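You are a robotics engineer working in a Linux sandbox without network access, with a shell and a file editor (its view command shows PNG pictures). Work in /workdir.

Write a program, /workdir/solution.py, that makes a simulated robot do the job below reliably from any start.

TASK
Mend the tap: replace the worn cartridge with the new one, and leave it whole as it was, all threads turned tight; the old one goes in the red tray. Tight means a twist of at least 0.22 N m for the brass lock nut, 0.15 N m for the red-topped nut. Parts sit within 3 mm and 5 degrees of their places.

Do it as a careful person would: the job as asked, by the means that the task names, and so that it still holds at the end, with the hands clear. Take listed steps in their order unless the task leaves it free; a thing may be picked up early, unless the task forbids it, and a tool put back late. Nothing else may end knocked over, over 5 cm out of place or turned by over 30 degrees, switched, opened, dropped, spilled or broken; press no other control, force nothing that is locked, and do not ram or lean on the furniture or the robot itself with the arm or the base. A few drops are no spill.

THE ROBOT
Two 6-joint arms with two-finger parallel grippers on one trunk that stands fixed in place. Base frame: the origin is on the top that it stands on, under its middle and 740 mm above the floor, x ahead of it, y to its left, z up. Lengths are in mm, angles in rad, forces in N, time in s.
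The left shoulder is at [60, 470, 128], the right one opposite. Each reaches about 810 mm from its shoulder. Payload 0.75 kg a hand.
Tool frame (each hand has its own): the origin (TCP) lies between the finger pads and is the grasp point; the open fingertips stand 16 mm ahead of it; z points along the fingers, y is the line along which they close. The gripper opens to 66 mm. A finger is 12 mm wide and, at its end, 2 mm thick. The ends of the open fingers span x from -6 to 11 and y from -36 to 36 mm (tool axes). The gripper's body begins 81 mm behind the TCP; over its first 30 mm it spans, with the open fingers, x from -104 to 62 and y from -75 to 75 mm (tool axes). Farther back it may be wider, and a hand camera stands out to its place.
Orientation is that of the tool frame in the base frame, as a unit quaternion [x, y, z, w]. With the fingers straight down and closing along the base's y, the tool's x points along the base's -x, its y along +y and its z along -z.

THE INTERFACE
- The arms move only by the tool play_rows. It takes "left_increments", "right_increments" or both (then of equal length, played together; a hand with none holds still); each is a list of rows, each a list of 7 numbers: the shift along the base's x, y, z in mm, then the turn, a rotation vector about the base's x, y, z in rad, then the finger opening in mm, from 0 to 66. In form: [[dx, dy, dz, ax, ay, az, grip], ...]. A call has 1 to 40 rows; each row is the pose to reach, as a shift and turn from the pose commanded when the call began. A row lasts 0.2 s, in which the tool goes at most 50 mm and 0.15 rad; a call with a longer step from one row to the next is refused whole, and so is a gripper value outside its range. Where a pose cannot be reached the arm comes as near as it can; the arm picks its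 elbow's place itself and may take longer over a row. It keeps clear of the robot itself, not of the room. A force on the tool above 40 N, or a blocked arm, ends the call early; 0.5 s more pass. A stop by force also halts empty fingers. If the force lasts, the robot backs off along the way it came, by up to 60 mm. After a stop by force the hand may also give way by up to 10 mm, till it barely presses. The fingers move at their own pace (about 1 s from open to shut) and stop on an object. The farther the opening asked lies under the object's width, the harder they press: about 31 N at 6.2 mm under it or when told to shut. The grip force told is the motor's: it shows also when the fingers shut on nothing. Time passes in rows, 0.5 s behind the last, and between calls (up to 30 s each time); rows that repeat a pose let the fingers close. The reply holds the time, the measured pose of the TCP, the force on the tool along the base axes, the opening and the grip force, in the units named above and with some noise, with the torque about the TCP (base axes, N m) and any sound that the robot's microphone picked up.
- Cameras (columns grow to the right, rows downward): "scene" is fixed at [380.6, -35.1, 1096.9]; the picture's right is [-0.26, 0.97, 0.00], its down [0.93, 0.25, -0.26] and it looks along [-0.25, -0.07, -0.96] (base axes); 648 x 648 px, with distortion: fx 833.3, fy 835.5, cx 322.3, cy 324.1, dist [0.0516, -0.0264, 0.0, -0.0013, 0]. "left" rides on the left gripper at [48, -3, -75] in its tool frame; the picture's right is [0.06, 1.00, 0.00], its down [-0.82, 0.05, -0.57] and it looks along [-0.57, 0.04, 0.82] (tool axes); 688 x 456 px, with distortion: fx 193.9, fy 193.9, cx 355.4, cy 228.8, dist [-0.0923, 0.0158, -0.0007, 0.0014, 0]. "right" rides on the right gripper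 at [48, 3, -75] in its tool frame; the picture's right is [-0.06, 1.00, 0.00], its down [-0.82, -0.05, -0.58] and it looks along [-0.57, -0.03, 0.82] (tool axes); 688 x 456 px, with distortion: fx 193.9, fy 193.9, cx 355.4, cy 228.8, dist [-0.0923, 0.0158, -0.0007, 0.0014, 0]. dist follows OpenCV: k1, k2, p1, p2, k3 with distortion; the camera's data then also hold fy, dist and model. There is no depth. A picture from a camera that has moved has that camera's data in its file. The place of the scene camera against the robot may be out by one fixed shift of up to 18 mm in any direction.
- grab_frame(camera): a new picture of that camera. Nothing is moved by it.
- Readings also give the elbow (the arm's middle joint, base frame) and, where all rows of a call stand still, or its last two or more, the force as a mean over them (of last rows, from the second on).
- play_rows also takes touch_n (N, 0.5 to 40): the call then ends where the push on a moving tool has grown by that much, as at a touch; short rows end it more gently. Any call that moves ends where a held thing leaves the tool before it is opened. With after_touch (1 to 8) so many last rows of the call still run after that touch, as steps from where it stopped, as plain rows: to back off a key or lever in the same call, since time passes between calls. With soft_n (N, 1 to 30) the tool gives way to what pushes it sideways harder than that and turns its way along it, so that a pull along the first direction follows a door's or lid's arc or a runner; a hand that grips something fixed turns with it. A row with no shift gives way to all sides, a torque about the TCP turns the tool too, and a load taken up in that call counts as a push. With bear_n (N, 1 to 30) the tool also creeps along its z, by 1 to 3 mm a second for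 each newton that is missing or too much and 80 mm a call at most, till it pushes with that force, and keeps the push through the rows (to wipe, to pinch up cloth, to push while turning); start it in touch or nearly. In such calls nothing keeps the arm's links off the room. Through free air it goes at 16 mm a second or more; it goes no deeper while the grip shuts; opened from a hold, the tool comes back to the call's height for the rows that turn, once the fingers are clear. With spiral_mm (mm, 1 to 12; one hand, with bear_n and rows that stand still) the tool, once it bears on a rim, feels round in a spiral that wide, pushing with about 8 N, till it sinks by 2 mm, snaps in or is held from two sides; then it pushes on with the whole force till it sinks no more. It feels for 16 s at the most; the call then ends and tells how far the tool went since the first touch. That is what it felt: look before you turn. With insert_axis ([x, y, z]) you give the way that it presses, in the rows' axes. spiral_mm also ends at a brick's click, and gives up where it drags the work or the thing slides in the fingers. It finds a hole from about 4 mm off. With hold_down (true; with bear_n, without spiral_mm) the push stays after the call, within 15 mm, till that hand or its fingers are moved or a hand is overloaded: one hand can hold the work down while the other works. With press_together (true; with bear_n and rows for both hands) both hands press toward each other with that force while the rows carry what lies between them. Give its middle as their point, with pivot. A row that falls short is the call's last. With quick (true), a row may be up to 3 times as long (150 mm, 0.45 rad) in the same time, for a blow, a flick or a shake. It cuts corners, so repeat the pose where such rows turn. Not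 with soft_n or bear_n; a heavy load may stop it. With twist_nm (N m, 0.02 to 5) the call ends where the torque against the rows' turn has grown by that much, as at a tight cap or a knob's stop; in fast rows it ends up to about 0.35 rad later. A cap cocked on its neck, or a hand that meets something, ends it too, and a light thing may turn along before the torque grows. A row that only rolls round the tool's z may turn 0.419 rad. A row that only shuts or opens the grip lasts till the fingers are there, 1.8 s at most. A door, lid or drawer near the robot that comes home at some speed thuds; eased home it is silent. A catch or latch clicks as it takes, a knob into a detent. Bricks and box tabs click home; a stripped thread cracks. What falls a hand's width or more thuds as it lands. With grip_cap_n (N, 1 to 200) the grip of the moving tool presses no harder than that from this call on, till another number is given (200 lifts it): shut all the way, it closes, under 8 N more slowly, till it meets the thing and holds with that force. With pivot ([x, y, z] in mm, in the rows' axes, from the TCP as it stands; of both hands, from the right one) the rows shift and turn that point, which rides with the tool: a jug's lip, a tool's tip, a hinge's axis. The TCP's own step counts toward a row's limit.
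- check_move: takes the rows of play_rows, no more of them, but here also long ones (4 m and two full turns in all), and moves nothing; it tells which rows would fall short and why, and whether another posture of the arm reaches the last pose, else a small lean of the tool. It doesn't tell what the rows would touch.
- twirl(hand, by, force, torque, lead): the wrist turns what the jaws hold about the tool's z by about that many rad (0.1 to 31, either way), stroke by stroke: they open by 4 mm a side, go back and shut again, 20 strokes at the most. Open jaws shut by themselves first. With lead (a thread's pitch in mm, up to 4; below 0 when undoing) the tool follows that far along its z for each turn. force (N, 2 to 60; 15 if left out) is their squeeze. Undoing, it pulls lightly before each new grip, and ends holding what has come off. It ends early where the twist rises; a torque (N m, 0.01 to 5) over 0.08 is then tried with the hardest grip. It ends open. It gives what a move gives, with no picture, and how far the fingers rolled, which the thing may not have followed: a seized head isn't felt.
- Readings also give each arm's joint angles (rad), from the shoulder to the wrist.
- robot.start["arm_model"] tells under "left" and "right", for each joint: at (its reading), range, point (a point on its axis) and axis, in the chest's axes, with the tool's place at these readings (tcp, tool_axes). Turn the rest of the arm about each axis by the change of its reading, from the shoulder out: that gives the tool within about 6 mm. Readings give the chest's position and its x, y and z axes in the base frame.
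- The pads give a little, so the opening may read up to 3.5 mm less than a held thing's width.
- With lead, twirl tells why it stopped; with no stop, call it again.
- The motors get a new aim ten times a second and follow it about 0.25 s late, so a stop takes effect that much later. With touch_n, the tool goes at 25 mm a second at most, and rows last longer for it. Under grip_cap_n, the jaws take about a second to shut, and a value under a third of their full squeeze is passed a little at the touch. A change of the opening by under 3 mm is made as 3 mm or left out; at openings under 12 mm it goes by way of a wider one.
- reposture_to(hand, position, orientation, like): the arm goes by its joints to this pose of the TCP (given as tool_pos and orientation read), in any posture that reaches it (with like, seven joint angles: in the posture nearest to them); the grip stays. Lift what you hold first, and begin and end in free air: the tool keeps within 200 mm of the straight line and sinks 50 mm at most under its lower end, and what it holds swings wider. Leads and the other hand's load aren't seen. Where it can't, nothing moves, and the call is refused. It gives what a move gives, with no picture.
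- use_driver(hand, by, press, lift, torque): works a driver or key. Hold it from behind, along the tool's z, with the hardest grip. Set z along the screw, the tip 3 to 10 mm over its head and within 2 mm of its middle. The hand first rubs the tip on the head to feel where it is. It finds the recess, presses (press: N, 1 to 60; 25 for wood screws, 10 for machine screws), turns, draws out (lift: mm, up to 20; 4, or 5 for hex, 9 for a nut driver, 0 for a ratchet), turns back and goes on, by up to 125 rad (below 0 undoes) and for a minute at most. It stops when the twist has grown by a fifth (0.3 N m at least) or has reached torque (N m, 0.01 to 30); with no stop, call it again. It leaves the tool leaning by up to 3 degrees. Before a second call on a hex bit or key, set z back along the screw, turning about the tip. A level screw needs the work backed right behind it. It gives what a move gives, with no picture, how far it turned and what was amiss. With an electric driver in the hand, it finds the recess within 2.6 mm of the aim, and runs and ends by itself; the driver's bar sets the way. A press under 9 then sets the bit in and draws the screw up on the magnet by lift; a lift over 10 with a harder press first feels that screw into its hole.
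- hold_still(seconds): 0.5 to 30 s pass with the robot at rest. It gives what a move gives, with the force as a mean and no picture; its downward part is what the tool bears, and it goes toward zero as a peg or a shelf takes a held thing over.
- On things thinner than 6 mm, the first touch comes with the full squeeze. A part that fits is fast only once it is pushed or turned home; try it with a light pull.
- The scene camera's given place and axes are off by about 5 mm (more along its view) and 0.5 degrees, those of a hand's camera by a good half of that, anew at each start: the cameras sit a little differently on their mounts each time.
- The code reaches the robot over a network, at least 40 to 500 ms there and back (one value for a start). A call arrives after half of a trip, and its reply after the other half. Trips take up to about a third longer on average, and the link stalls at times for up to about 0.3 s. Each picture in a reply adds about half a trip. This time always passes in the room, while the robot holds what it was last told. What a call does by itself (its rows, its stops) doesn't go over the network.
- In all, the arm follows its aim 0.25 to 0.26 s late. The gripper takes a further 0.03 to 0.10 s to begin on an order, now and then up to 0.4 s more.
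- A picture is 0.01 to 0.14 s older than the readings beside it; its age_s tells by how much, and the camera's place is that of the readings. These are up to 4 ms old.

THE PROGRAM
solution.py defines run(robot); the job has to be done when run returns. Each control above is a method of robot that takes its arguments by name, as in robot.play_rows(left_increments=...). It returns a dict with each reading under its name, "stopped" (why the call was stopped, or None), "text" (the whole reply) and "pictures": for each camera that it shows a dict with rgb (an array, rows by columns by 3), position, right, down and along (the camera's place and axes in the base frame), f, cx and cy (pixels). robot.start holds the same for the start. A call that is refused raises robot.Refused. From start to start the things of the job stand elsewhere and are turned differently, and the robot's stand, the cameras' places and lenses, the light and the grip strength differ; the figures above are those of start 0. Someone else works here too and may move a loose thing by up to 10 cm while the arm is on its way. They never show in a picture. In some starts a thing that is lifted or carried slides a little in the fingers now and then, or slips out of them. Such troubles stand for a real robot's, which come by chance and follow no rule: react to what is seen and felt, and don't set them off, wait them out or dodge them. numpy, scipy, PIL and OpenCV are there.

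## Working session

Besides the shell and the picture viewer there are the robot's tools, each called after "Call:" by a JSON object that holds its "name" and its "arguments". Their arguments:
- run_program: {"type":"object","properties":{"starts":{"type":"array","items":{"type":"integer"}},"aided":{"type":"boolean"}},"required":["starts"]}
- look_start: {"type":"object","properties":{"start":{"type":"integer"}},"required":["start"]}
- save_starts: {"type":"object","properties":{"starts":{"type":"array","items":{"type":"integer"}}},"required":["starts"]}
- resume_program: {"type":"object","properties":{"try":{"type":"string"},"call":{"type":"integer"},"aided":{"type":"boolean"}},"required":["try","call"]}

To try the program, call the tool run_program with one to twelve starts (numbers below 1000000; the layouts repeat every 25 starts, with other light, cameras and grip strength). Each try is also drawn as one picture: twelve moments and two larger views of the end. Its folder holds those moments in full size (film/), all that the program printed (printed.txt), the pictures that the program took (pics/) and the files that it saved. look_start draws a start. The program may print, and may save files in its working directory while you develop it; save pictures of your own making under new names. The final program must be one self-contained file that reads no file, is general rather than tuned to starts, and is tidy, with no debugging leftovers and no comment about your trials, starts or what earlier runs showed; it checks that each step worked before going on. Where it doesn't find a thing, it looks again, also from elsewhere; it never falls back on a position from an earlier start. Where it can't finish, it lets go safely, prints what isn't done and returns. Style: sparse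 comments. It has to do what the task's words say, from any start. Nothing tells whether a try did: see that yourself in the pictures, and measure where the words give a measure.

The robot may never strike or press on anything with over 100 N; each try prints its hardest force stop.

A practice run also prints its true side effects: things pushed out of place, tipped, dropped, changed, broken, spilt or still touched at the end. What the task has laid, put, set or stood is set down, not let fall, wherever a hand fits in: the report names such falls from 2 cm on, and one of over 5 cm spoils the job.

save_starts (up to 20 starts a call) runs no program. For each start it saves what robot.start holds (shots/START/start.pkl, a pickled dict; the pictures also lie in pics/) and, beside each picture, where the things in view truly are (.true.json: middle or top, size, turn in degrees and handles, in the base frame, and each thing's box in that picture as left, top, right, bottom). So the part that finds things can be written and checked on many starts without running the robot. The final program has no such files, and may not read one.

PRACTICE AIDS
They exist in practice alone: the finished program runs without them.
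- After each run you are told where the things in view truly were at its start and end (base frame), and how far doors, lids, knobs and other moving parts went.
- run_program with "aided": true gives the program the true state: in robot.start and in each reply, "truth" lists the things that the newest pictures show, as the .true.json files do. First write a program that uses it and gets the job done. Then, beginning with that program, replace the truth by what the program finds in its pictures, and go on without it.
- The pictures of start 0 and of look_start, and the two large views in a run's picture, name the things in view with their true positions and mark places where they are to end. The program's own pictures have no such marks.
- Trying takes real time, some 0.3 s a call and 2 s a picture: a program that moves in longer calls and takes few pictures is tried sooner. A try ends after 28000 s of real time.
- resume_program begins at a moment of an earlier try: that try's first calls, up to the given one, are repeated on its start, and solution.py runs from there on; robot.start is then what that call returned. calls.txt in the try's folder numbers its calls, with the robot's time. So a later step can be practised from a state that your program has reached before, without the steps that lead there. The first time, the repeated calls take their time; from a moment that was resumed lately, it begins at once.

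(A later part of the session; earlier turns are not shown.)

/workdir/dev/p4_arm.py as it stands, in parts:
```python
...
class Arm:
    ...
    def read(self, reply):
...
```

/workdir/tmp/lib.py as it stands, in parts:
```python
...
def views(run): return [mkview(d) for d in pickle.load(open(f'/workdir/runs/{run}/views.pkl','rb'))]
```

```bash
cd /workdir && ls . dev tmp runs && cat mk.sh && cat dev/p0_const.py dev/p1_kin.py dev/p2_cam.py dev/p3_edges.py
```

```text
.:
dev
mk.sh
pics
runs
shots
solution.py
start0
tmp

dev:
e1.py
e10.py
e11.py
e12.py
e13.py
e14.py
e2.py
e3.py
e4.py
e5.py
e6.py
e7.py
e8.py
e9.py
p0_const.py
p1_kin.py
p2_cam.py
p3_edges.py
p4_arm.py
x_common.py
x_harness.py

runs:
002_start1
004_start0
005_start0
005_start19
005_start3
006_start0
007_start0
008_start0
009_start0
010_start0
011_start0
012_start0
013_start0
014_start0
015_start0
016_start0
017_start0
018_start0
019_start0
020_start0
021_start0
022_start0

tmp:
a.png
an1.py
an10.py
an2.py
an3.py
an4.py
an5.py
an6.py
an7.py
an8.py
an9.py
ba1.py
f_005_start0.png
f_005_start19.png
f_005_start3.png
fit1.pkl
fit1.py
lib.py
m0.png
m12.png
m18.png
m6.png
mont.py
show.py
tile.py
z.png
z.py
#!/bin/bash
cd /workdir; cat dev/p[0-9]*.py dev/x_harness.py dev/x_common.py "$1" > solution.py; python3 -c "import ast;ast.parse(open('solution.py').read())"
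import cv2
import numpy as np
from scipy import ndimage as ndi
from scipy.optimize import least_squares
from scipy.spatial.transform import Rotation as Rot

SIDE = {'right': 1.0, 'left': -1.0}
UP = np.array([0.0, 0.0, 1.0])
TOOL_LENGTH = 199.7
STIFFNESS = np.array([70.0, 160.0, 165.0, 80.0, 75.0, 21.0])
LAG = np.array([[-0.39, -1.85, -1.55, -0.09, -0.12, -0.13], [0.39, 1.1, 1.2, 0.09, 0.12, 0.13]]) / STIFFNESS

PLATE = (49.5, 64.5, 13.5)
RED_RIM = (11.75, 166.0)


class Trouble(Exception):
    """A step failed and the job cannot go on."""


def rz(a):
    c, s = np.cos(a), np.sin(a)
    return np.array([[c, -s, 0], [s, c, 0], [0, 0, 1.0]])


def ry(a):
    c, s = np.cos(a), np.sin(a)
    return np.array([[c, 0, s], [0, 1.0, 0], [-s, 0, c]])


def rotm(w):
    return Rot.from_rotvec(w).as_matrix()


def rotv(R):
    return Rot.from_matrix(R).as_rotvec()


def down(yaw):
    return rz(yaw) @ ry(np.pi)


def wrap(a, period=2 * np.pi):
    return (a + period / 2) % period - period / 2


def shoulder(hand):
    return np.array([60.0, -470.0 * SIDE[hand], 128.0])


def chain(hand, q):
    s = SIDE[hand]
    R1 = rz(s * q[0])
    R3 = R1 @ ry(q[1] + q[2])
    R4 = R3 @ rz(s * q[3])
    R5 = R4 @ ry(q[4])
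    S = shoulder(hand)
    E = S + R1 @ ry(q[1]) @ [59.55, 0, 300.0]
    W = E + 300.0 * R3[:, 2]
    axes = np.array([s * UP, R1[:, 1], R1[:, 1], s * R3[:, 2], R4[:, 1], s * R5[:, 2]])
    return W + TOOL_LENGTH * R5[:, 2], R5 @ rz(s * q[5]), axes, np.array([S, S, E, W, W, W])


def fk(hand, q):
    return chain(hand, q)[:2]


def jacobian(hand, q):
    p, _, axes, points = chain(hand, q)
    return np.vstack([np.cross(axes, p - points).T, axes.T])


def ik(hand, p, R, roll=0.0):
    """Elbow-up joint angles for a tool pose, the wrist roll nearest to `roll`; None if out of reach."""
    s = SIDE[hand]
    w = p - TOOL_LENGTH * R[:, 2] - shoulder(hand)
    upper, fore, d = np.hypot(59.55, 300.0), 300.0, np.linalg.norm(w)
    if not 60 < d < upper + fore:
        return None
    waist = np.arctan2(w[1], w[0])
    line = np.arctan2(np.hypot(w[0], w[1]), w[2])
    q1 = line - np.arccos((upper ** 2 + d * d - fore ** 2) / (2 * upper * d)) - np.arctan2(59.55, 300.0)
    q12 = line + np.arccos((fore ** 2 + d * d - upper ** 2) / (2 * fore * d))
    M = (rz(waist) @ ry(q12)).T @ R
    a, c = np.arctan2(M[1, 2], M[0, 2]), np.arctan2(M[2, 1], -M[2, 0])
    return np.array([s * waist, q1, q12 - q1, s * a, np.arccos(np.clip(M[2, 2], -1, 1)), roll + wrap(s * c - roll)])


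class View:
    """One picture with its lens and the camera pose that goes with it."""

    def __init__(self, pic):
        self.rgb = np.asarray(pic['rgb']).astype(np.float32)
        u, _, vt = np.linalg.svd(np.array([pic['right'], pic['down'], pic['along']], float).T)
        self.pose = np.array(pic['position'], float), u @ vt
        self.f = np.array([pic['f'], pic.get('fy', pic['f'])], float)
        self.c = np.array([pic['cx'], pic['cy']], float)
        self.dist = np.array(pic.get('dist', np.zeros(5)), float)

    def project(self, P, pose=None):
        p, R = pose or self.pose
        X = (np.asarray(P, float) - p) @ R
        n = np.clip(X[..., :2] / np.maximum(X[..., 2:], 1e-3), -3, 3)
        x, y = n[..., 0], n[..., 1]
        k1, k2, p1, p2, k3 = self.dist
        r2 = x * x + y * y
        g = 1 + r2 * (k1 + r2 * (k2 + r2 * k3))
        bent = [x * g + 2 * p1 * x * y + p2 * (r2 + 2 * x * x), y * g + p1 * (r2 + 2 * y * y) + 2 * p2 * x * y]
        return np.stack(bent, -1) * self.f + self.c

    def rays(self, uv, pose=None):
        target = (np.reshape(uv, (-1, 2)) - self.c) / self.f
        n = target.copy()
        for _ in range(25):
            n += target - (self.project(np.c_[n, np.ones(len(n))], (np.zeros(3), np.eye(3))) - self.c) / self.f
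        return np.c_[n, np.ones(len(n))] @ (pose or self.pose)[1].T

    def on_level(self, uv, z, pose=None):
        p, d = (pose or self.pose)[0], self.rays(uv, pose)
        return p + d * ((z - p[2]) / np.minimum(d[:, 2], -1e-3))[:, None]

    def inside(self, uv, margin=0):
        rows, cols = self.rgb.shape[:2]
        return (uv[..., 0] >= margin) & (uv[..., 0] < cols - margin) & (uv[..., 1] >= margin) & (uv[..., 1] < rows - margin)

    def sample(self, uv, img=None):
        img = self.rgb if img is None else img
        if img.ndim == 3:
            return np.stack([self.sample(uv, img[..., k]) for k in range(3)], -1)
        return ndi.map_coordinates(img, [uv[..., 1], uv[..., 0]], order=1, mode='nearest')


def ring(radius, z, n=32):
    a = np.arange(n) * 2 * np.pi / n
    out = np.c_[np.cos(a), np.sin(a), 0 * a]
    return out * radius + z * UP, out


def plate_outline():
    ends = [([s * PLATE[0], y, PLATE[2]], [s, 0, 0]) for s in (-1, 1) for y in np.arange(-58, 59, 4.0) if abs(y) > 13]
    sides = [([x, s * PLATE[1], PLATE[2]], [0, s, 0]) for s in (-1, 1) for x in np.arange(-44, 45, 3.0) if abs(x) > 16]
    return tuple(np.array(part, float) for part in zip(*(ends + sides)))


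def finger_outline(opening):
    """Points and directions of the fingertips' silhouette in the tool frame, and the finger of each."""
    tip, heel = np.array([9.34, opening / 2 - 0.03, 16.56]), np.array([-2.51, opening / 2 + 1.02, 19.49])
    back, face = np.array([0.169, 0.546, -1]), np.array([-0.168, 0, -1])
    one = [(tip + back * t, -back) for t in np.arange(4, 17, 2.0)]
    one += [(tip + (heel - tip) * t, heel - tip) for t in (0.3, 0.45, 0.6, 0.75)]
    one += [(heel + face * t, face) for t in np.arange(4, 25, 2.5)]
    P, T = (np.array(part) for part in zip(*one))
    return np.vstack([P, P * [1, -1, 1]]), np.vstack([T, T * [1, -1, 1]]), np.repeat([1, -1], len(P))


def normals(view, pose, P, out):
    """Pixels of points on a level outline, and the outline's outward normals in the picture."""
    uv = view.project(P, pose)
    t = view.project(P + 0.2 * np.cross(UP, out), pose) - uv
    n = np.c_[t[:, 1], -t[:, 0]]
    n /= np.linalg.norm(n, axis=1)[:, None] + 1e-9
    return uv, n * np.sign((n * (view.project(P + 0.2 * out, pose) - uv)).sum(1))[:, None]


def blueness(c):
    return (c[..., 2] - c[..., 0]) / (c[..., 2] + c[..., 0] + 1)


def plate_step(c, inner, outer):
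    ok = (blueness(outer) > blueness(inner) + 0.07) & (abs(blueness(inner)) < 0.14) & (inner[..., 0] > outer[..., 0] + 20)
    return c[..., 0], ok & (outer[..., 2] > 0.35 * inner[..., 2])


def red_step(c, inner, outer):
    return c[..., 0] - c[..., 1], (inner[..., 0] > 1.8 * inner[..., 1]) & (outer[..., 0] < 1.6 * outer[..., 1] + 20)


def finger_step(c, inner, outer):
    return -c.mean(-1), (outer.min(-1) > inner.max(-1) + 20) & (np.ptp(inner, axis=-1) < 25)


def find_edges(view, uv, n, reach, step, least=6.0):
    """Strongest fall of step's signal along each normal: which were found, and their pixels."""
    s = np.arange(-reach - 3, reach + 3.01, 0.25)
    c = view.sample(uv[:, None] + n[:, None] * s[:, None])
    signal, ok = step(c, np.roll(c, 10, 1), np.roll(c, -10, 1))
    g = -4 * ndi.gaussian_filter1d(signal, 3, axis=1, order=1)
    peak = ok & (g >= np.roll(g, 1, 1)) & (g > np.roll(g, -1, 1)) & (abs(s) <= reach) & (g > least)
    k, r = np.clip(np.argmax(np.where(peak, g, -1), 1), 1, len(s) - 2), np.arange(len(uv))
    shift = s[k] + 0.125 * (g[r, k - 1] - g[r, k + 1]) / np.minimum(g[r, k - 1] - 2 * g[r, k] + g[r, k + 1], -1e-6)
    return peak[r, k] & view.inside(uv, 6), uv + n * np.clip(shift, -reach - 1, reach + 1)[:, None]


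def best_shift(view, uv, n, reach, signal):
    """The whole-pixel shift that puts an outline on the clearest fall of signal."""
    g = np.arange(-reach, reach + 1)
    shifts = np.stack(np.meshgrid(g, g), -1).reshape(-1, 1, 2)
    fall = view.sample(uv + shifts - 2 * n, signal) - view.sample(uv + shifts + 2 * n, signal)
    return shifts[np.clip(fall, -40, 40).sum(1).argmax(), 0]


def red_mask(rgb):
    c = rgb.astype(np.float32)
    return (c[..., 0] > 1.75 * c[..., 1]) & (c[..., 0] > 1.6 * c[..., 2]) & (c[..., 0] > 60) & (c[..., 1] < 1.6 * c[..., 2] + 10)


def blobs(mask, least, most):
    """Filled patches of a mask, as arrays of pixels."""
    labels, count = ndi.label(ndi.binary_fill_holes(ndi.binary_closing(mask)))
    sizes = np.bincount(labels.ravel())
    return [np.argwhere(labels == k)[:, ::-1].astype(float) for k in range(1, count + 1) if least <= sizes[k] <= most]
```

```bash
cd /workdir && cat dev/p4_arm.py dev/x_harness.py dev/x_common.py dev/e1.py; cat tmp/lib.py tmp/show.py
```

```text
def sag(q):
    """How far gravity pulls the joints past their command."""
    forearm = np.sin(q[1] + q[2])
    return np.array([0, 0.009 * forearm + 0.012 * np.sin(q[1] + 0.2), 0.011 * forearm, 0, 0, 0])


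class Arm:
    """One arm, worked in the tap's frame (origin on the table under its axis).

    cal holds the tap's place and turn, the joints' reading errors and the camera's mounting error.
    """

    SPREAD = np.r_[30, 30, 8, 0.1, 0.005, [0.035] * 5, 3, 3, 3, [0.005] * 3]

    def __init__(self, robot, hand, tap):
        self.robot, self.hand = robot, hand
        self.prior = np.r_[tap[0], tap[1], 0, tap[2], np.zeros(12)]
        self.cal = self.prior.copy()
        self.sightings = []
        self.q = np.array(robot.start[hand + '_joint angles'])[[0, 1, 3, 4, 5, 6]]
        self.read(robot.start)
        self.aim = self.felt_aim()
        self.grip = 66.0
        s = SIDE[hand]
        self.mount = np.array([47.6, 2.9 * s, -75.1]), Rot.from_matrix(
            [[-0.06 * s, -0.8168, -0.5738], [0.9982, -0.0493 * s, -0.0343 * s], [0, -0.5749, 0.8182]]).as_matrix()

    def joints_at(self, p, R, guess):
        q = ik(self.hand, p, R, guess[5])
        return guess if q is None or abs(q - guess).max() > 0.1 else q

    def read(self, reply):
        h = self.hand
        told = np.array(reply[h + '_joint angles'])[[0, 1, 3, 4, 5, 6]]
        self.q = self.joints_at(np.array(reply[h + '_tool_pos']), Rot.from_quat(reply[h + '_orientation']).as_matrix(), told)
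        self.opening = reply[h + '_opening']
        self.force = np.array(reply.get(h + '_mean force', reply[h + '_ft_force']))
        self.torque = np.array(reply[h + '_ft_torque'])
        self.reply = reply

    def tool(self, q=None, cal=None):
        cal = self.cal if cal is None else cal
        p, R = fk(self.hand, (self.q if q is None else q) + cal[4:10])
        back = rz(-cal[3])
        return back @ (p - cal[:3]), back @ R

    def eye(self, cal=None):
        cal = self.cal if cal is None else cal
        return self.mount[0] + cal[10:13], rotm(cal[13:]) @ self.mount[1]

    def camera(self, q, cal=None):
        (p, R), (e, E) = self.tool(q, cal), self.eye(cal)
        return p + R @ e, R @ E

    def from_base(self, p):
        return (np.asarray(p, float) - self.cal[:3]) @ rz(self.cal[3])

    def solve(self, p, R, roll=None):
        turn = rz(self.cal[3])
        q = ik(self.hand, turn @ p + self.cal[:3], turn @ R, self.q[5] if roll is None else roll)
        return None if q is None else q - self.cal[4:10]

    def felt_aim(self):
        """The joints' command as the motors' effort shows it."""
        _, _, axes, points = chain(self.hand, self.q)
        effort = np.r_[np.cross(axes[:3], points[3] - points[:3]) @ self.force / 1000, axes[3:] @ self.torque]
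        return self.q - sag(self.q) - effort / STIFFNESS

    def led(self, path):
        """Commands for a path of joint angles, each ahead by the lag that friction will cause."""
        lead = np.clip(self.aim + sag(self.q) - self.q, *LAG)
        last, aims = self.q.copy(), []
        for q in path:
            moves = abs(q - last) > 4e-4
            lead = np.where(moves, np.where(q > last, LAG[1], LAG[0]), lead)
            last = np.where(moves, q, last)
            aims.append(q - sag(q) + lead)
        return aims

    def send(self, aims, grip=None, rest=2, free=False, **options):
        self.grip = self.grip if grip is None else grip
        p0, R0 = fk(self.hand, self.aim)
        poses = [fk(self.hand, aim) for aim in aims + aims[-1:] * rest]
        rows = [[float(v) for v in (*(p - p0), *rotv(R @ R0.T), self.grip)] for p, R in poses]
        self.read(self.robot.play_rows(**{self.hand + '_increments': rows}, **options))
        trust = 1.0 if self.reply['stopped'] else 0.5 * free
        self.aim = aims[-1] + trust * (self.felt_aim() - aims[-1])
        return self.reply['stopped']

    def play(self, path, grip=None, rest=2, **options):
        return self.send(self.led(path), grip, rest, **options)

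    def slack(self, grip=None):
        """Takes the load off the joints where they stand."""
        self.send([self.q - sag(self.q) + LAG.mean(0)], rest=1)
        if grip is not None:
            self.fingers(grip)

    def fingers(self, grip):
        self.send([self.aim], grip)

    def yaw(self):
        R = self.tool()[1]
        return np.arctan2(-R[1, 0], -R[0, 0])

    def roll(self, by, step=0.38, **options):
        """Turns the hand about its axis, anticlockwise as seen from above."""
        by *= -SIDE[self.hand]
        n = int(np.ceil(abs(by) / step))
        start = np.r_[self.aim[:5], self.q[5] + LAG[int(by > 0), 5]]
        return self.send([start + np.r_[0, 0, 0, 0, 0, by * (k + 1) / n] for k in range(n)], **options)

    def line(self, p, R, speed, ease=True):
        p0, R0 = self.tool()
        turn = rotv(R @ R0.T)
        n = max(np.linalg.norm(p - p0) / (0.2 * speed), np.linalg.norm(turn) / 0.13) * (1.6 if ease else 1)
        n = int(np.clip(np.ceil(n), 1, 200))
        path, roll = [], self.q[5]
        for t in np.arange(1, n + 1) / n:
            t = t * t * (3 - 2 * t) if ease else t
            q = self.solve(p0 + (p - p0) * t, rotm(turn * t) @ R0, roll)
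            if q is None:
                raise Trouble('a pose is out of reach of the %s arm' % self.hand)
            path.append(q)
            roll = q[5]
        return path

    def move(self, p, R=None, speed=150.0, grip=None, tol=None):
        """Straight move through free air; with tol, nudges until the tool is that near."""
        p, R = np.asarray(p, float), self.tool()[1] if R is None else R
        path = self.line(p, R, speed)
        for k in range(0, len(path), 36):
            if self.play(path[k:k + 36], grip, free=True):
                raise Trouble('the %s arm was stopped: %s' % (self.hand, self.reply['stopped']))
        if tol:
            self.settle(p, R, tol)

    def settle(self, p, R, tol):
        goal = self.solve(p, R)
        for _ in range(8):
            now, Rn = self.tool()
            if np.linalg.norm((now - p) * [1, 1, 0.7]) < tol and np.linalg.norm(rotv(Rn @ R.T)) < 0.012 * tol:
                break
            self.play([self.q + (goal - self.q) * 0.5, goal], rest=2, free=True)

    def look(self):
        view = View(self.robot.grab_frame(camera=self.hand)['pictures'][self.hand])
        R = view.pose[1] @ self.mount[1].T
        view.q = self.joints_at(view.pose[0] - R @ self.mount[0], R, self.q)
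        view.opening = self.opening
        view.pose = self.camera(view.q)
        return view

    def misfit(self, cal):
        out = [(cal - self.prior) / self.SPREAD]
        for view, of_fingers, P, uv, n in self.sightings:
            pose = self.eye(cal) if of_fingers else self.camera(view.q, cal)
            out.append(((view.project(P, pose) - uv) * n).sum(1) / (0.6 if of_fingers else 0.4))
        return np.concatenate(out)

    def refit(self):
        self.cal = least_squares(self.misfit, self.cal, loss='soft_l1', x_scale=self.SPREAD, max_nfev=15).x

    def sight_fingers(self, view):
        P, T, finger = finger_outline(view.opening)
        uv = view.project(P, self.eye())
        t = view.project(P + 0.05 * T, self.eye()) - uv
        n = np.c_[-t[:, 1], t[:, 0]] * finger[:, None]
        n /= np.linalg.norm(n, axis=1)[:, None]
        dark = -view.rgb.mean(2)
        for s in (1, -1):
            uv[finger == s] += best_shift(view, uv[finger == s], n[finger == s], 22, dark)
        found, uv = find_edges(view, uv, n, 3, finger_step)
        self.sightings.append((view, True, P[found], uv[found], n[found]))

    def sight_tap(self, view, with_nut):
        """Adds the plate's outline (and the red nut's rim) in a picture to the calibration."""
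        outlines = [(plate_outline(), plate_step, view.rgb[..., 0])]
        if with_nut:
            outlines.append((ring(*RED_RIM), red_step, view.rgb[..., 0] - view.rgb[..., 1]))
        known = len(self.sightings)
        fresh = not any(not s[1] for s in self.sightings)
        for search, reach in ((60, 8), (8, 5), (0, 3), (0, 2)) if fresh else ((8, 4), (0, 2)):
            del self.sightings[known:]
            for (P, out), step, signal in outlines:
                uv, n = normals(view, self.camera(view.q), P, out)
                if search:
                    uv += best_shift(view, uv, n, search, signal)
                found, uv = find_edges(view, uv, n, reach, step)
                self.sightings.append((view, False, P[found], uv[found], n[found]))
            self.refit()
        view.pose = self.camera(view.q)
        return [int((abs(((view.project(P) - uv) * n).sum(1)) < 0.7).sum()) for _, _, P, uv, n in self.sightings[known:]]


import pickle, os, time
np.set_printoptions(precision=2, suppress=True, linewidth=200)
VIEWS = []

class Counted:
    def __init__(self, robot, n=0):
        self._r, self.n, self.start, self.Refused = robot, n, robot.start, robot.Refused
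    def __getattr__(self, name):
        f = getattr(self._r, name)
        def call(*a, **k):
            self.n += 1
            return f(*a, **k)
        return call

def keep(label, view):
    VIEWS.append(dict(label=label, **{k: (v.astype(np.uint8) if k == 'rgb' else v) for k, v in view.__dict__.items()}))
    pickle.dump(VIEWS, open('views.pkl', 'wb'))
    return view

def say(arm, label):
    p, R = arm.tool()
    r, h = arm.reply, arm.hand
    print('#%d t=%.1f %-14s p=%s tilt=%s yaw=%.1f open=%.1f gf=%.1f F=%s M=%s dev=%s %s' % (
        arm.robot.n, r['t'], label, p, np.degrees(R[:2, 2]), np.degrees(np.arctan2(-R[1, 0], -R[0, 0])), arm.opening, r[h + '_grip_force'], arm.force,
        r[h + '_ft_torque'], np.round((arm.aim + sag(arm.q) - arm.q) * 1e3), (r['stopped'] or '')[:40]))
    extra = [l for l in r['text'].split('\n') if not l.startswith(('left_', 'right_', 'chest', 't:', 'stopped')) and 'joints allow' not in l]
    if extra: print('      ', extra)

def save(name, *arms):
    st = []
    for a in arms:
        d = dict(a.__dict__); d.pop('robot'); d['reply'] = {k: v for k, v in d['reply'].items() if k != 'pictures'}
        d['sightings'] = [({k: v for k, v in s[0].__dict__.items() if k != 'rgb'},) + s[1:] for s in d['sightings']]
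        st.append(d)
    pickle.dump((arms[0].robot.n, st), open(name + '.pkl', 'wb'))
    print('SAVED', name, 'at call', arms[0].robot.n)

def mkview(d):
    v = View.__new__(View); v.__dict__.update(d)
    if 'rgb' in d: v.rgb = v.rgb.astype(np.float32)
    return v

def load(robot, path):
    n, st = pickle.load(open(path, 'rb'))
    robot = Counted(robot, n)
    out = []
    for d in st:
        a = Arm.__new__(Arm); a.__dict__.update(d); a.robot = robot
        a.sightings = [(mkview(s[0]),) + s[1:] for s in a.sightings]
        a.read(robot.start); a.aim = a.felt_aim()
        out.append(a)
    return out

def truth(view_or_reply, *names):
    for t in view_or_reply.get('truth', []):
        if not names or any(n in t['name'] for n in names): print('      TRUTH', {k: v for k, v in t.items() if k != 'box'})

def nutpos(arm, v):
    x = np.array([0, 0, 166.0])
    P0, out = ring(RED_RIM[0], 0)
    for search, reach in ((12, 4), (0, 2)):
        uv, n = normals(v, v.pose, P0 + x, out)
        if search: uv += best_shift(v, uv, n, search, v.rgb[..., 0] - v.rgb[..., 1])
        ok, uv = find_edges(v, uv, n, reach, red_step)
        x = least_squares(lambda x: ((v.project(P0[ok] + x) - uv[ok]) * n[ok]).sum(1), x, loss='soft_l1', f_scale=0.4).x
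    return x, ok.sum()


def yaw_of(arm):
    R = arm.tool()[1]
    return np.arctan2(-R[1, 0], -R[0, 0])

def lower(arm, goal, R, step=2.0, lag=2.5, speed=15):
    """Down in small steps until the tool stays behind."""
    p = arm.tool()[0]
    z = p[2]
    base = arm.aim.copy()
    while z > goal[2]:
        z -= step
        q = arm.solve(np.r_[goal[:2], z], R)
        arm.play([q], rest=1)
        if arm.tool()[0][2] - z > lag: say(arm, 'landed'); return True
    return False

def park(arm, xy, z, yaw, grip):
    R = down(yaw)
    p = arm.tool()[0]
    arm.move(np.r_[xy, p[2]], R)
    arm.move(np.r_[xy, z + 40], R)
    arm.move(np.r_[xy, z + 7], R); say(arm, 'hover')
    lower(arm, np.r_[xy, z - 12], R)
    keep('down', arm.look())
    arm.slack(grip); say(arm, 'released')
    arm.move(np.r_[xy, z + 60], R)
    keep('left', arm.look())
    arm.move(np.r_[xy, 200], R)

def inspect(arm, label, z):
    for p, R in [((10, 0, z), down(0)), ((-25, 0, z - 10), down(0)), ((0, -25, z - 10), down(1.57)), ((0, -60, z - 30), rotm([0.6, 0, 0]) @ down(1.57)), ((0, 0, z + 10), down(0.8))]:
        arm.move(p, R); keep(label, arm.look())

def descend(arm, xy, z, R, speed=10, touch=12):
    path = arm.line(np.r_[xy, z], R, speed, ease=False)
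    return arm.play(path, rest=2, touch_n=touch)

def run(robot):
    print(os.getcwd(), os.path.exists('/workdir/dev/e1.py'))
    robot = Counted(robot)
    T = [t for t in robot.start['truth'] if t['name'] == 'cross handle'][0]['centre']
    arm = Arm(robot, 'right', (T[0], T[1], 0))
    for k, (p, yaw) in enumerate([((20, -20, 260), 0), ((0, 0, 230), 1.3), ((0, 0, 215), -0.8), ((0, 0, 200), 0.3)]):
        arm.move(p, down(yaw)); say(arm, 'view')
        v = arm.look(); arm.sight_fingers(v)
        if k == 0: arm.refit()
        print(arm.sight_tap(v, True)); keep('cal', v)
    print(arm.cal[:3], np.degrees(arm.cal[3:10]), arm.cal[10:13], np.degrees(arm.cal[13:]))
    for p in [(0, 0, 195), (1, 0, 195), (0, 1, 195), (-3, -3, 200), (0, 0, 190)]:
        arm.move(p, down(0), grip=40); say(arm, 'move')
        arm.settle(np.array(p), down(0), 0.4); say(arm, 'settled')
    save('s0', arm)
    arm.move((0, 0, 171), down(0), speed=30, tol=0.4); say(arm, 'at nut')
    keep('at nut', arm.look())
    arm.play([arm.q], grip=0, rest=5); say(arm, 'closed')
    keep('closed', arm.look())
    save('s1', arm)
    arm.read(robot.twirl(hand='right', by=-3.0, force=30, lead=-1.5)); say(arm, 'twirl')
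    keep('twirl', arm.look())
    arm.read(robot.twirl(hand='right', by=-6.28, force=30, lead=-1.5)); say(arm, 'twirl')
    keep('twirl', arm.look())
    save('s2', arm)
import pickle,sys,json,glob,os
from PIL import Image, ImageDraw
for _f in sorted(glob.glob('/workdir/dev/p[0-9]*.py')): exec(open(_f).read())
np.set_printoptions(precision=2,suppress=True,linewidth=200)
def start(s):
    d=pickle.load(open(f'/workdir/shots/{s}/start.pkl','rb'))
    t={th['name']:th for th in json.load(open(f'/workdir/shots/{s}/pics/000_scene.true.json'))['things']}
    return d,t
def u8(a): return np.clip(a,0,255).astype(np.uint8)
def ortho(v,c,z,half,res=0.25,pose=None):
    g=np.arange(-half,half,res)
    X,Y=np.meshgrid(g,g,indexing='ij')
    P=np.stack([X+c[0],Y+c[1],0*X+z],-1)
    uv=v.project(P,pose).astype(np.float32)
    return u8(cv2.remap(v.rgb,uv[...,0],uv[...,1],cv2.INTER_CUBIC))
def tile(ims,cols,out,labels=None):
    ims=[Image.fromarray(u8(np.ascontiguousarray(i))) if isinstance(i,np.ndarray) else i for i in ims]
    w=max(i.width for i in ims);h=max(i.height for i in ims)
    M=Image.new('RGB',(w*cols,h*((len(ims)+cols-1)//cols)))
    for i,im in enumerate(ims):
        M.paste(im,((i%cols)*w,(i//cols)*h))
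        if labels: ImageDraw.Draw(M).text(((i%cols)*w+3,(i//cols)*h+3),str(labels[i]),fill=(255,0,255),font_size=16)
    M.save(out)
def zoom(v,box,sc,pts=(),lines=()):
    x0,y0,x1,y1=[int(b) for b in box]
    im=Image.fromarray(u8(v.rgb if hasattr(v,'rgb') else v)).crop((x0,y0,x1,y1)).resize((int((x1-x0)*sc),int((y1-y0)*sc)),Image.BICUBIC)
    d=ImageDraw.Draw(im)
    for uv,col in pts:
        for u,w in np.reshape(uv,(-1,2)):
            x,y=(u-x0+.5)*sc,(w-y0+.5)*sc
            d.ellipse((x-1.2,y-1.2,x+1.2,y+1.2),fill=col)
    for uv,col in lines:
        d.line([((u-x0+.5)*sc,(w-y0+.5)*sc) for u,w in uv],fill=col)
    return im
def side(v,c,z0,z1,half,res=0.2,pose=None,grid=10):
    p=(pose or v.pose)[0]
    n=np.array([c[0]-p[0],c[1]-p[1],0.]);n/=np.linalg.norm(n);t=np.array([n[1],-n[0],0])
    Z,A=np.meshgrid(np.arange(z1,z0,-res),np.arange(-half,half,res),indexing='ij')
    P=np.array([c[0],c[1],0.])+A[...,None]*t+Z[...,None]*UP
    uv=v.project(P,pose).astype(np.float32)
    im=Image.fromarray(u8(cv2.remap(v.rgb,uv[...,0],uv[...,1],cv2.INTER_CUBIC))); dr=ImageDraw.Draw(im)
    for z in range(int(np.ceil(z0/grid))*grid,z1+1,grid):
        dr.text((0,(z1-z)/res-5),str(z),fill=(255,0,0))
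        for a in range(-half//grid*grid,half+1,grid):
            x,y=(a+half)/res,(z1-z)/res
            dr.rectangle((x-1,y-1,x,y),fill=(255,0,0) if a else (0,255,0))
    return im
class Fake:
    def __init__(s,start): s.start=start
def replay_view(arm,pic,reply):
    arm.read(reply); arm.robot.grab_frame=lambda camera:{'pictures':{camera:pic}}
    return arm.look()
exec(open('/workdir/dev/x_harness.py').read())
def views(run): return [mkview(d) for d in pickle.load(open(f'/workdir/runs/{run}/views.pkl','rb'))]
exec(open('/workdir/tmp/lib.py').read())
# show.py run cols scale box [indices or label prefixes]
run,cols,sc,box=sys.argv[1],int(sys.argv[2]),float(sys.argv[3]),eval(sys.argv[4])
V=views(run);sel=sys.argv[5:]
idx=[i for i,v in enumerate(V) if not sel or str(i) in sel or any(v.label.startswith(s) for s in sel if not s.isdigit())]
tile([zoom(V[i],box,sc) for i in idx],cols,'/workdir/tmp/a.png',[f'{i} {V[i].label}' for i in idx])
```

```bash
cd /workdir && for f in dev/e9.py dev/e10.py dev/e11.py dev/e12.py dev/e13.py dev/e14.py; do echo "## $f"; cat $f; done; tail -n 40 runs/022_start0/printed.txt | cut -c1-220
```

```text
## dev/e9.py

def run(robot):
    arm, = load(robot, '/workdir/runs/015_start0/s1.pkl')
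    park(arm, (50, -170), 24.5, 0, 62)
    arm.move((0, 0, 200), down(0), grip=66)
    inspect(arm, 'cart', 185)
    arm.move((0, 0, 170), down(0), tol=1, grip=45)
    arm.move((0, 0, 135), down(0), tol=0.8, speed=60); say(arm, 'above cart')
    keep('above', arm.look())
    save('s0', arm)
    arm.move((0, 0, 115), down(0), speed=30); say(arm, 'at cart')
    arm.fingers(0); say(arm, 'closed')
    keep('closed', arm.look())
    p, R = arm.tool()
    for dz in (4, 8, 14, 20, 30, 45, 70):
        arm.play(arm.line(np.r_[0, 0, p[2] + dz], R, 30)); say(arm, 'pull %d' % dz)
    keep('lifted', arm.look())
    arm.move((30, 0, 200), down(0)); keep('lifted', arm.look())
    save('s1', arm)
## dev/e10.py

def run(robot):
    arm, = load(robot, '/workdir/runs/016_start0/s1.pkl')
    R = down(0)
    arm.move((0, 80, 150), R); arm.move((-3, 135, 100), R); arm.move((-3, 135, 50), R)
    descend(arm, (-3, 135), 36, R, touch=8); say(arm, 'in tray')
    arm.slack(50); say(arm, 'released')
    arm.move((-3, 135, 115), R); keep('tray', arm.look()); arm.move((0, 70, 170), R)
    arm.move((1, -249, 200), R, grip=50)
    arm.move((1, -249, 120), R); keep('new', arm.look())
    arm.move((1, -249, 70), R, tol=1); keep('new', arm.look())
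    arm.move((1, -249, 39), R, 40); say(arm, 'at new')
    arm.fingers(0); say(arm, 'closed'); keep('closed', arm.look())
    arm.move((1, -249, 170), R); keep('held', arm.look())
    arm.move((0, 0, 170), R)
    save('s0', arm)
    for off in [(3, 0), (0, -2), (0, 1.2), (0, 0)]:
        arm.move((*off, 150), R, 60)
        arm.move((*off, 136), R, 30, tol=0.7); say(arm, 'hover %s' % (off,))
        descend(arm, off, 112, R); say(arm, 'down')
        keep('down', arm.look()); truth(arm.reply, 'new')
    save('s1', arm)
## dev/e11.py

def run(robot):
    arm, = load(robot, '/workdir/runs/018_start0/s0.pkl')
    R = down(0)
    arm.move((-6.3, 0.5, 136), R, 30, tol=0.7); say(arm, 'hover')
    descend(arm, (-6.3, 0.5), 110, R); say(arm, 'down'); truth(arm.reply, 'new')
    arm.slack(50)
    arm.move((0, 0, 125), R); keep('in', arm.look()); truth(arm.reply, 'new')
    arm.move((0, 0, 115), R, 30, tol=0.7); arm.fingers(0); say(arm, 'regrip'); keep('regrip', arm.look())
    save('s0', arm)
    for off in [(3, 0), (0, -2), (-1.5, 0), (0, 1), (0, 0)]:
        arm.move((0, 0, 140), R, 60)
        arm.move((*off, 136), R, 30, tol=0.7); say(arm, 'hover %s' % (off,))
        descend(arm, off, 108, R); say(arm, 'down')
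    keep('down', arm.look()); truth(arm.reply, 'new')
    arm.slack(50)
    arm.move((0, 0, 200), R); keep('in', arm.look()); truth(arm.reply, 'new')
    save('s1', arm)
## dev/e12.py

def run(robot):
    arm, = load(robot, '/workdir/runs/019_start0/s1.pkl')
    R = down(0)
    arm.move((50, -170, 200), R, grip=64); arm.move((50, -170, 50), R, tol=1); arm.move((50, -170, 24), R, 40)
    arm.fingers(0); say(arm, 'closed')
    arm.move((50, -170, 200), R); R = down(1.5); arm.move((0, 0, 200), R, tol=1.5)
    save('s0', arm)
    for off in [(3, 0), (0, 0)]:
        arm.move((*off, 135), R, 40, tol=0.8); say(arm, 'hover %s' % (off,))
        descend(arm, off, 100, R, touch=8); say(arm, 'down'); truth(arm.reply, 'lock', 'new')
    save('s1', arm)
    total = 0
    for k in range(12):
        p, R = arm.tool()
        arm.play(arm.line(p - 2 * UP, R, 20))
        y0 = arm.yaw()
        stop = arm.roll(-2.6, step=0.25, twist_nm=0.12); total += y0 - arm.yaw(); say(arm, 'turned %.1f' % total)
        if stop: break
        arm.slack(60)
        arm.roll(2.6, free=True)
        arm.move((0, 0, 109), down(1.5), tol=1.5)
        arm.fingers(0)
    keep('seated', arm.look()); truth(arm.reply, 'lock', 'new')
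    save('s2', arm)
## dev/e13.py

def run(robot):
    arm, = load(robot, '/workdir/runs/020_start0/s2.pkl')
    arm.slack(); say(arm, 'slack')
    for k in range(26):
        arm.aim[5] = arm.aim[5]
        arm.send([arm.aim + np.r_[0, 0, 0, 0, 0, 0.008 if k < 12 else 0.03]], rest=3)
        r = arm.reply
        print(k, 'yaw %.2f' % np.degrees(arm.yaw()), 'dev5 %.1f' % (1e3 * (arm.aim[5] - arm.q[5])), 'Mz', arm.torque[2], 'open', arm.opening, [l for l in r['text'].split('\n') if 'heard' in l])
    keep('seated', arm.look()); truth(arm.reply, 'lock', 'new')
    arm.slack(); say(arm, 'slack')
    save('s0', arm)
    for k in range(16):
        arm.send([arm.aim - np.r_[0, 0, 0, 0, 0, 0.008 if k < 12 else 0.03]], rest=3)
        print(k, 'yaw %.2f' % np.degrees(arm.yaw()), 'dev5 %.1f' % (1e3 * (arm.aim[5] - arm.q[5])), 'Mz', arm.torque[2], 'open', arm.opening)
    keep('seated', arm.look()); truth(arm.reply, 'lock', 'new')
## dev/e14.py

def run(robot):
    arm, = load(robot, '/workdir/runs/020_start0/s1.pkl')
    say(arm, 'start')
    p, R = arm.tool()
    arm.play(arm.line(p - 2 * UP, R, 20)); say(arm, 'pressed')
    for k in range(4):
        arm.roll(-0.65, step=0.25, twist_nm=0.12); say(arm, 'turned')
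    print(arm.reply['text'])
#511 t=773.6 start          p=[  0.82   0.61 108.83] tilt=[-0.2  -0.14] yaw=85.7 open=46.4 gf=29.8 F=[-0.1 -1.2 -2.3] M=[0.19, -0.04, -0.06] dev=[ 0. -5. -5. -0.  3. -3.] stopped in row 15 (right hand): the forc
#512 t=774.8 pressed        p=[  0.82   0.61 108.83] tilt=[-0.2  -0.14] yaw=85.7 open=46.4 gf=29.6 F=[-0.82  1.    8.4 ] M=[0.0, 0.03, 0.05] dev=[ 0.  9. 11. -0. -8. -3.] 
#513 t=777.6 turned         p=[  0.82   0.56 108.59] tilt=[-0.71 -0.08] yaw=48.0 open=46.4 gf=29.3 F=[ 0.29  5.26 12.02] M=[-0.21, -0.07, 0.14] dev=[ 4.  9. 10. -9. -7.  4.] 
#514 t=779.1 turned         p=[  0.74   0.59 108.12] tilt=[-0.99  0.38] yaw=10.7 open=46.1 gf=28.8 F=[-0.05  5.68  9.49] M=[-0.06, -0.03, 0.15] dev=[  7.  13.   3. -15.   4.  11.] 
#515 t=780.7 turned         p=[  0.89   0.62 107.84] tilt=[-1.23  1.3 ] yaw=-26.1 open=46.1 gf=29.0 F=[-0.11  7.76 10.8 ] M=[-0.28, -0.05, 0.2] dev=[ 10.  22. -12. -22.  25.  19.] 
#516 t=782.3 turned         p=[  1.12   0.69 107.6 ] tilt=[-0.87  1.85] yaw=-62.7 open=46.1 gf=29.1 F=[0.08 7.87 9.81] M=[-0.13, 0.14, 0.11] dev=[  8.  28. -22. -16.  39.  14.] 
t: 782.3
left_tool_pos: [396.5, 469.8, 287.1]
left_orientation: [0.004, 1.0, -0.002, -0.01]
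left_ft_force: [-0.3, -0.5, -0.8]
left_mean force: [-0.03, 0.12, 0.02]
left_ft_torque: [0.02, 0.02, 0.01]
left_opening: 66.1
left_grip_force: 0.1
left_joint angles: [-0.002, -0.045, 0.0, 1.428, 0.003, 1.78, -0.009]
left_elbow: [106.0, 470.1, 429.8]
right_tool_pos: [115.6, -47.9, 102.6]
right_orientation: [0.521, 0.853, 0.013, 0.003]
right_ft_force: [0.4, 7.5, 10.3]
right_mean force: [0.08, 7.87, 9.81]
right_ft_torque: [-0.13, 0.14, 0.11]
right_opening: 46.1
right_grip_force: 29.1
right_joint angles: [1.447, 0.272, 0.0, 1.634, -0.016, 1.213, 2.546]
right_elbow: [76.9, -333.0, 401.0]
right joints allow a turn about the tool's z of: [0.349, -5.585]
chest position: [0.1, -0.1, 128.1]
chest axes: [[1.0, 0.0, 0.0], [0.0, 1.0, 0.0], [0.0, 0.0, 1.0]]
```

View /workdir/start0/pics/000_scene.png

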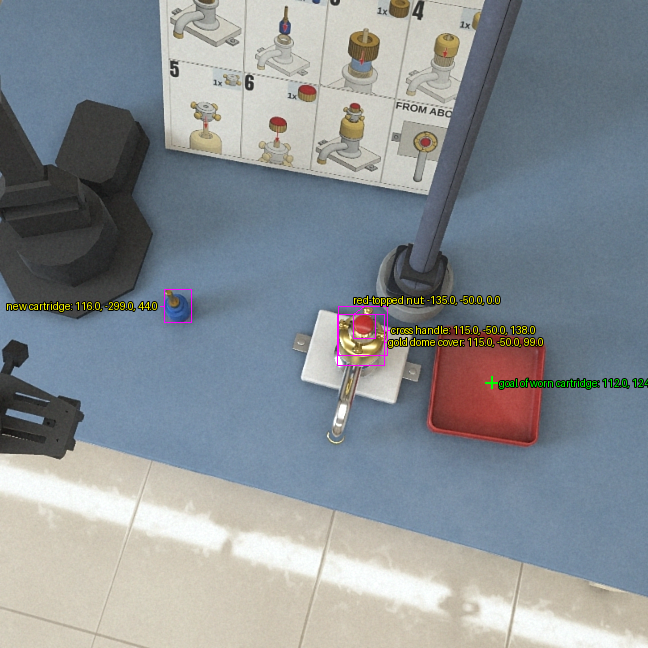

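```bash
cd /workdir && cat > tmp/ls.py <<'E'
exec(open('/workdir/tmp/lib.py').read())
for r in sys.argv[1:]:
    try: print(r,[f'{i}:{v.label}' for i,v in enumerate(views(r))])
    except Exception as e: print(r,e)
E
python3 tmp/ls.py 006_start0 009_start0 010_start0 011_start0 012_start0 015_start0 016_start0 018_start0 019_start0 020_start0; python3 tmp/show.py 010_start0 4 1.3 200,60,510,400
```

```text
006_start0 ['0:cal', '1:cal', '2:cal', '3:cal', '4:at nut', '5:closed', '6:twirl', '7:twirl']
009_start0 ['0:free']
010_start0 ['0:lifted', '1:spot', '2:down', '3:left', '4:top', '5:top', '6:at handle', '7:closed', '8:lifted']
011_start0 ['0:down', '1:left', '2:dome', '3:dome', '4:dome', '5:dome', '6:dome', '7:above dome', '8:at dome', '9:closed', '10:lifted']
012_start0 ['0:down', '1:left', '2:lock', '3:lock', '4:lock', '5:lock', '6:lock', '7:above lock', '8:at lock', '9:closed']
015_start0 ['0:free', '1:lifted']
016_start0 ['0:down', '1:left', '2:cart', '3:cart', '4:cart', '5:cart', '6:cart', '7:above', '8:closed', '9:lifted', '10:lifted']
018_start0 ['0:tray', '1:new', '2:new', '3:closed', '4:held', '5:down', '6:down', '7:down', '8:down']
019_start0 ['0:in', '1:regrip', '2:down', '3:in']
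020_start0 ['0:seated']
```

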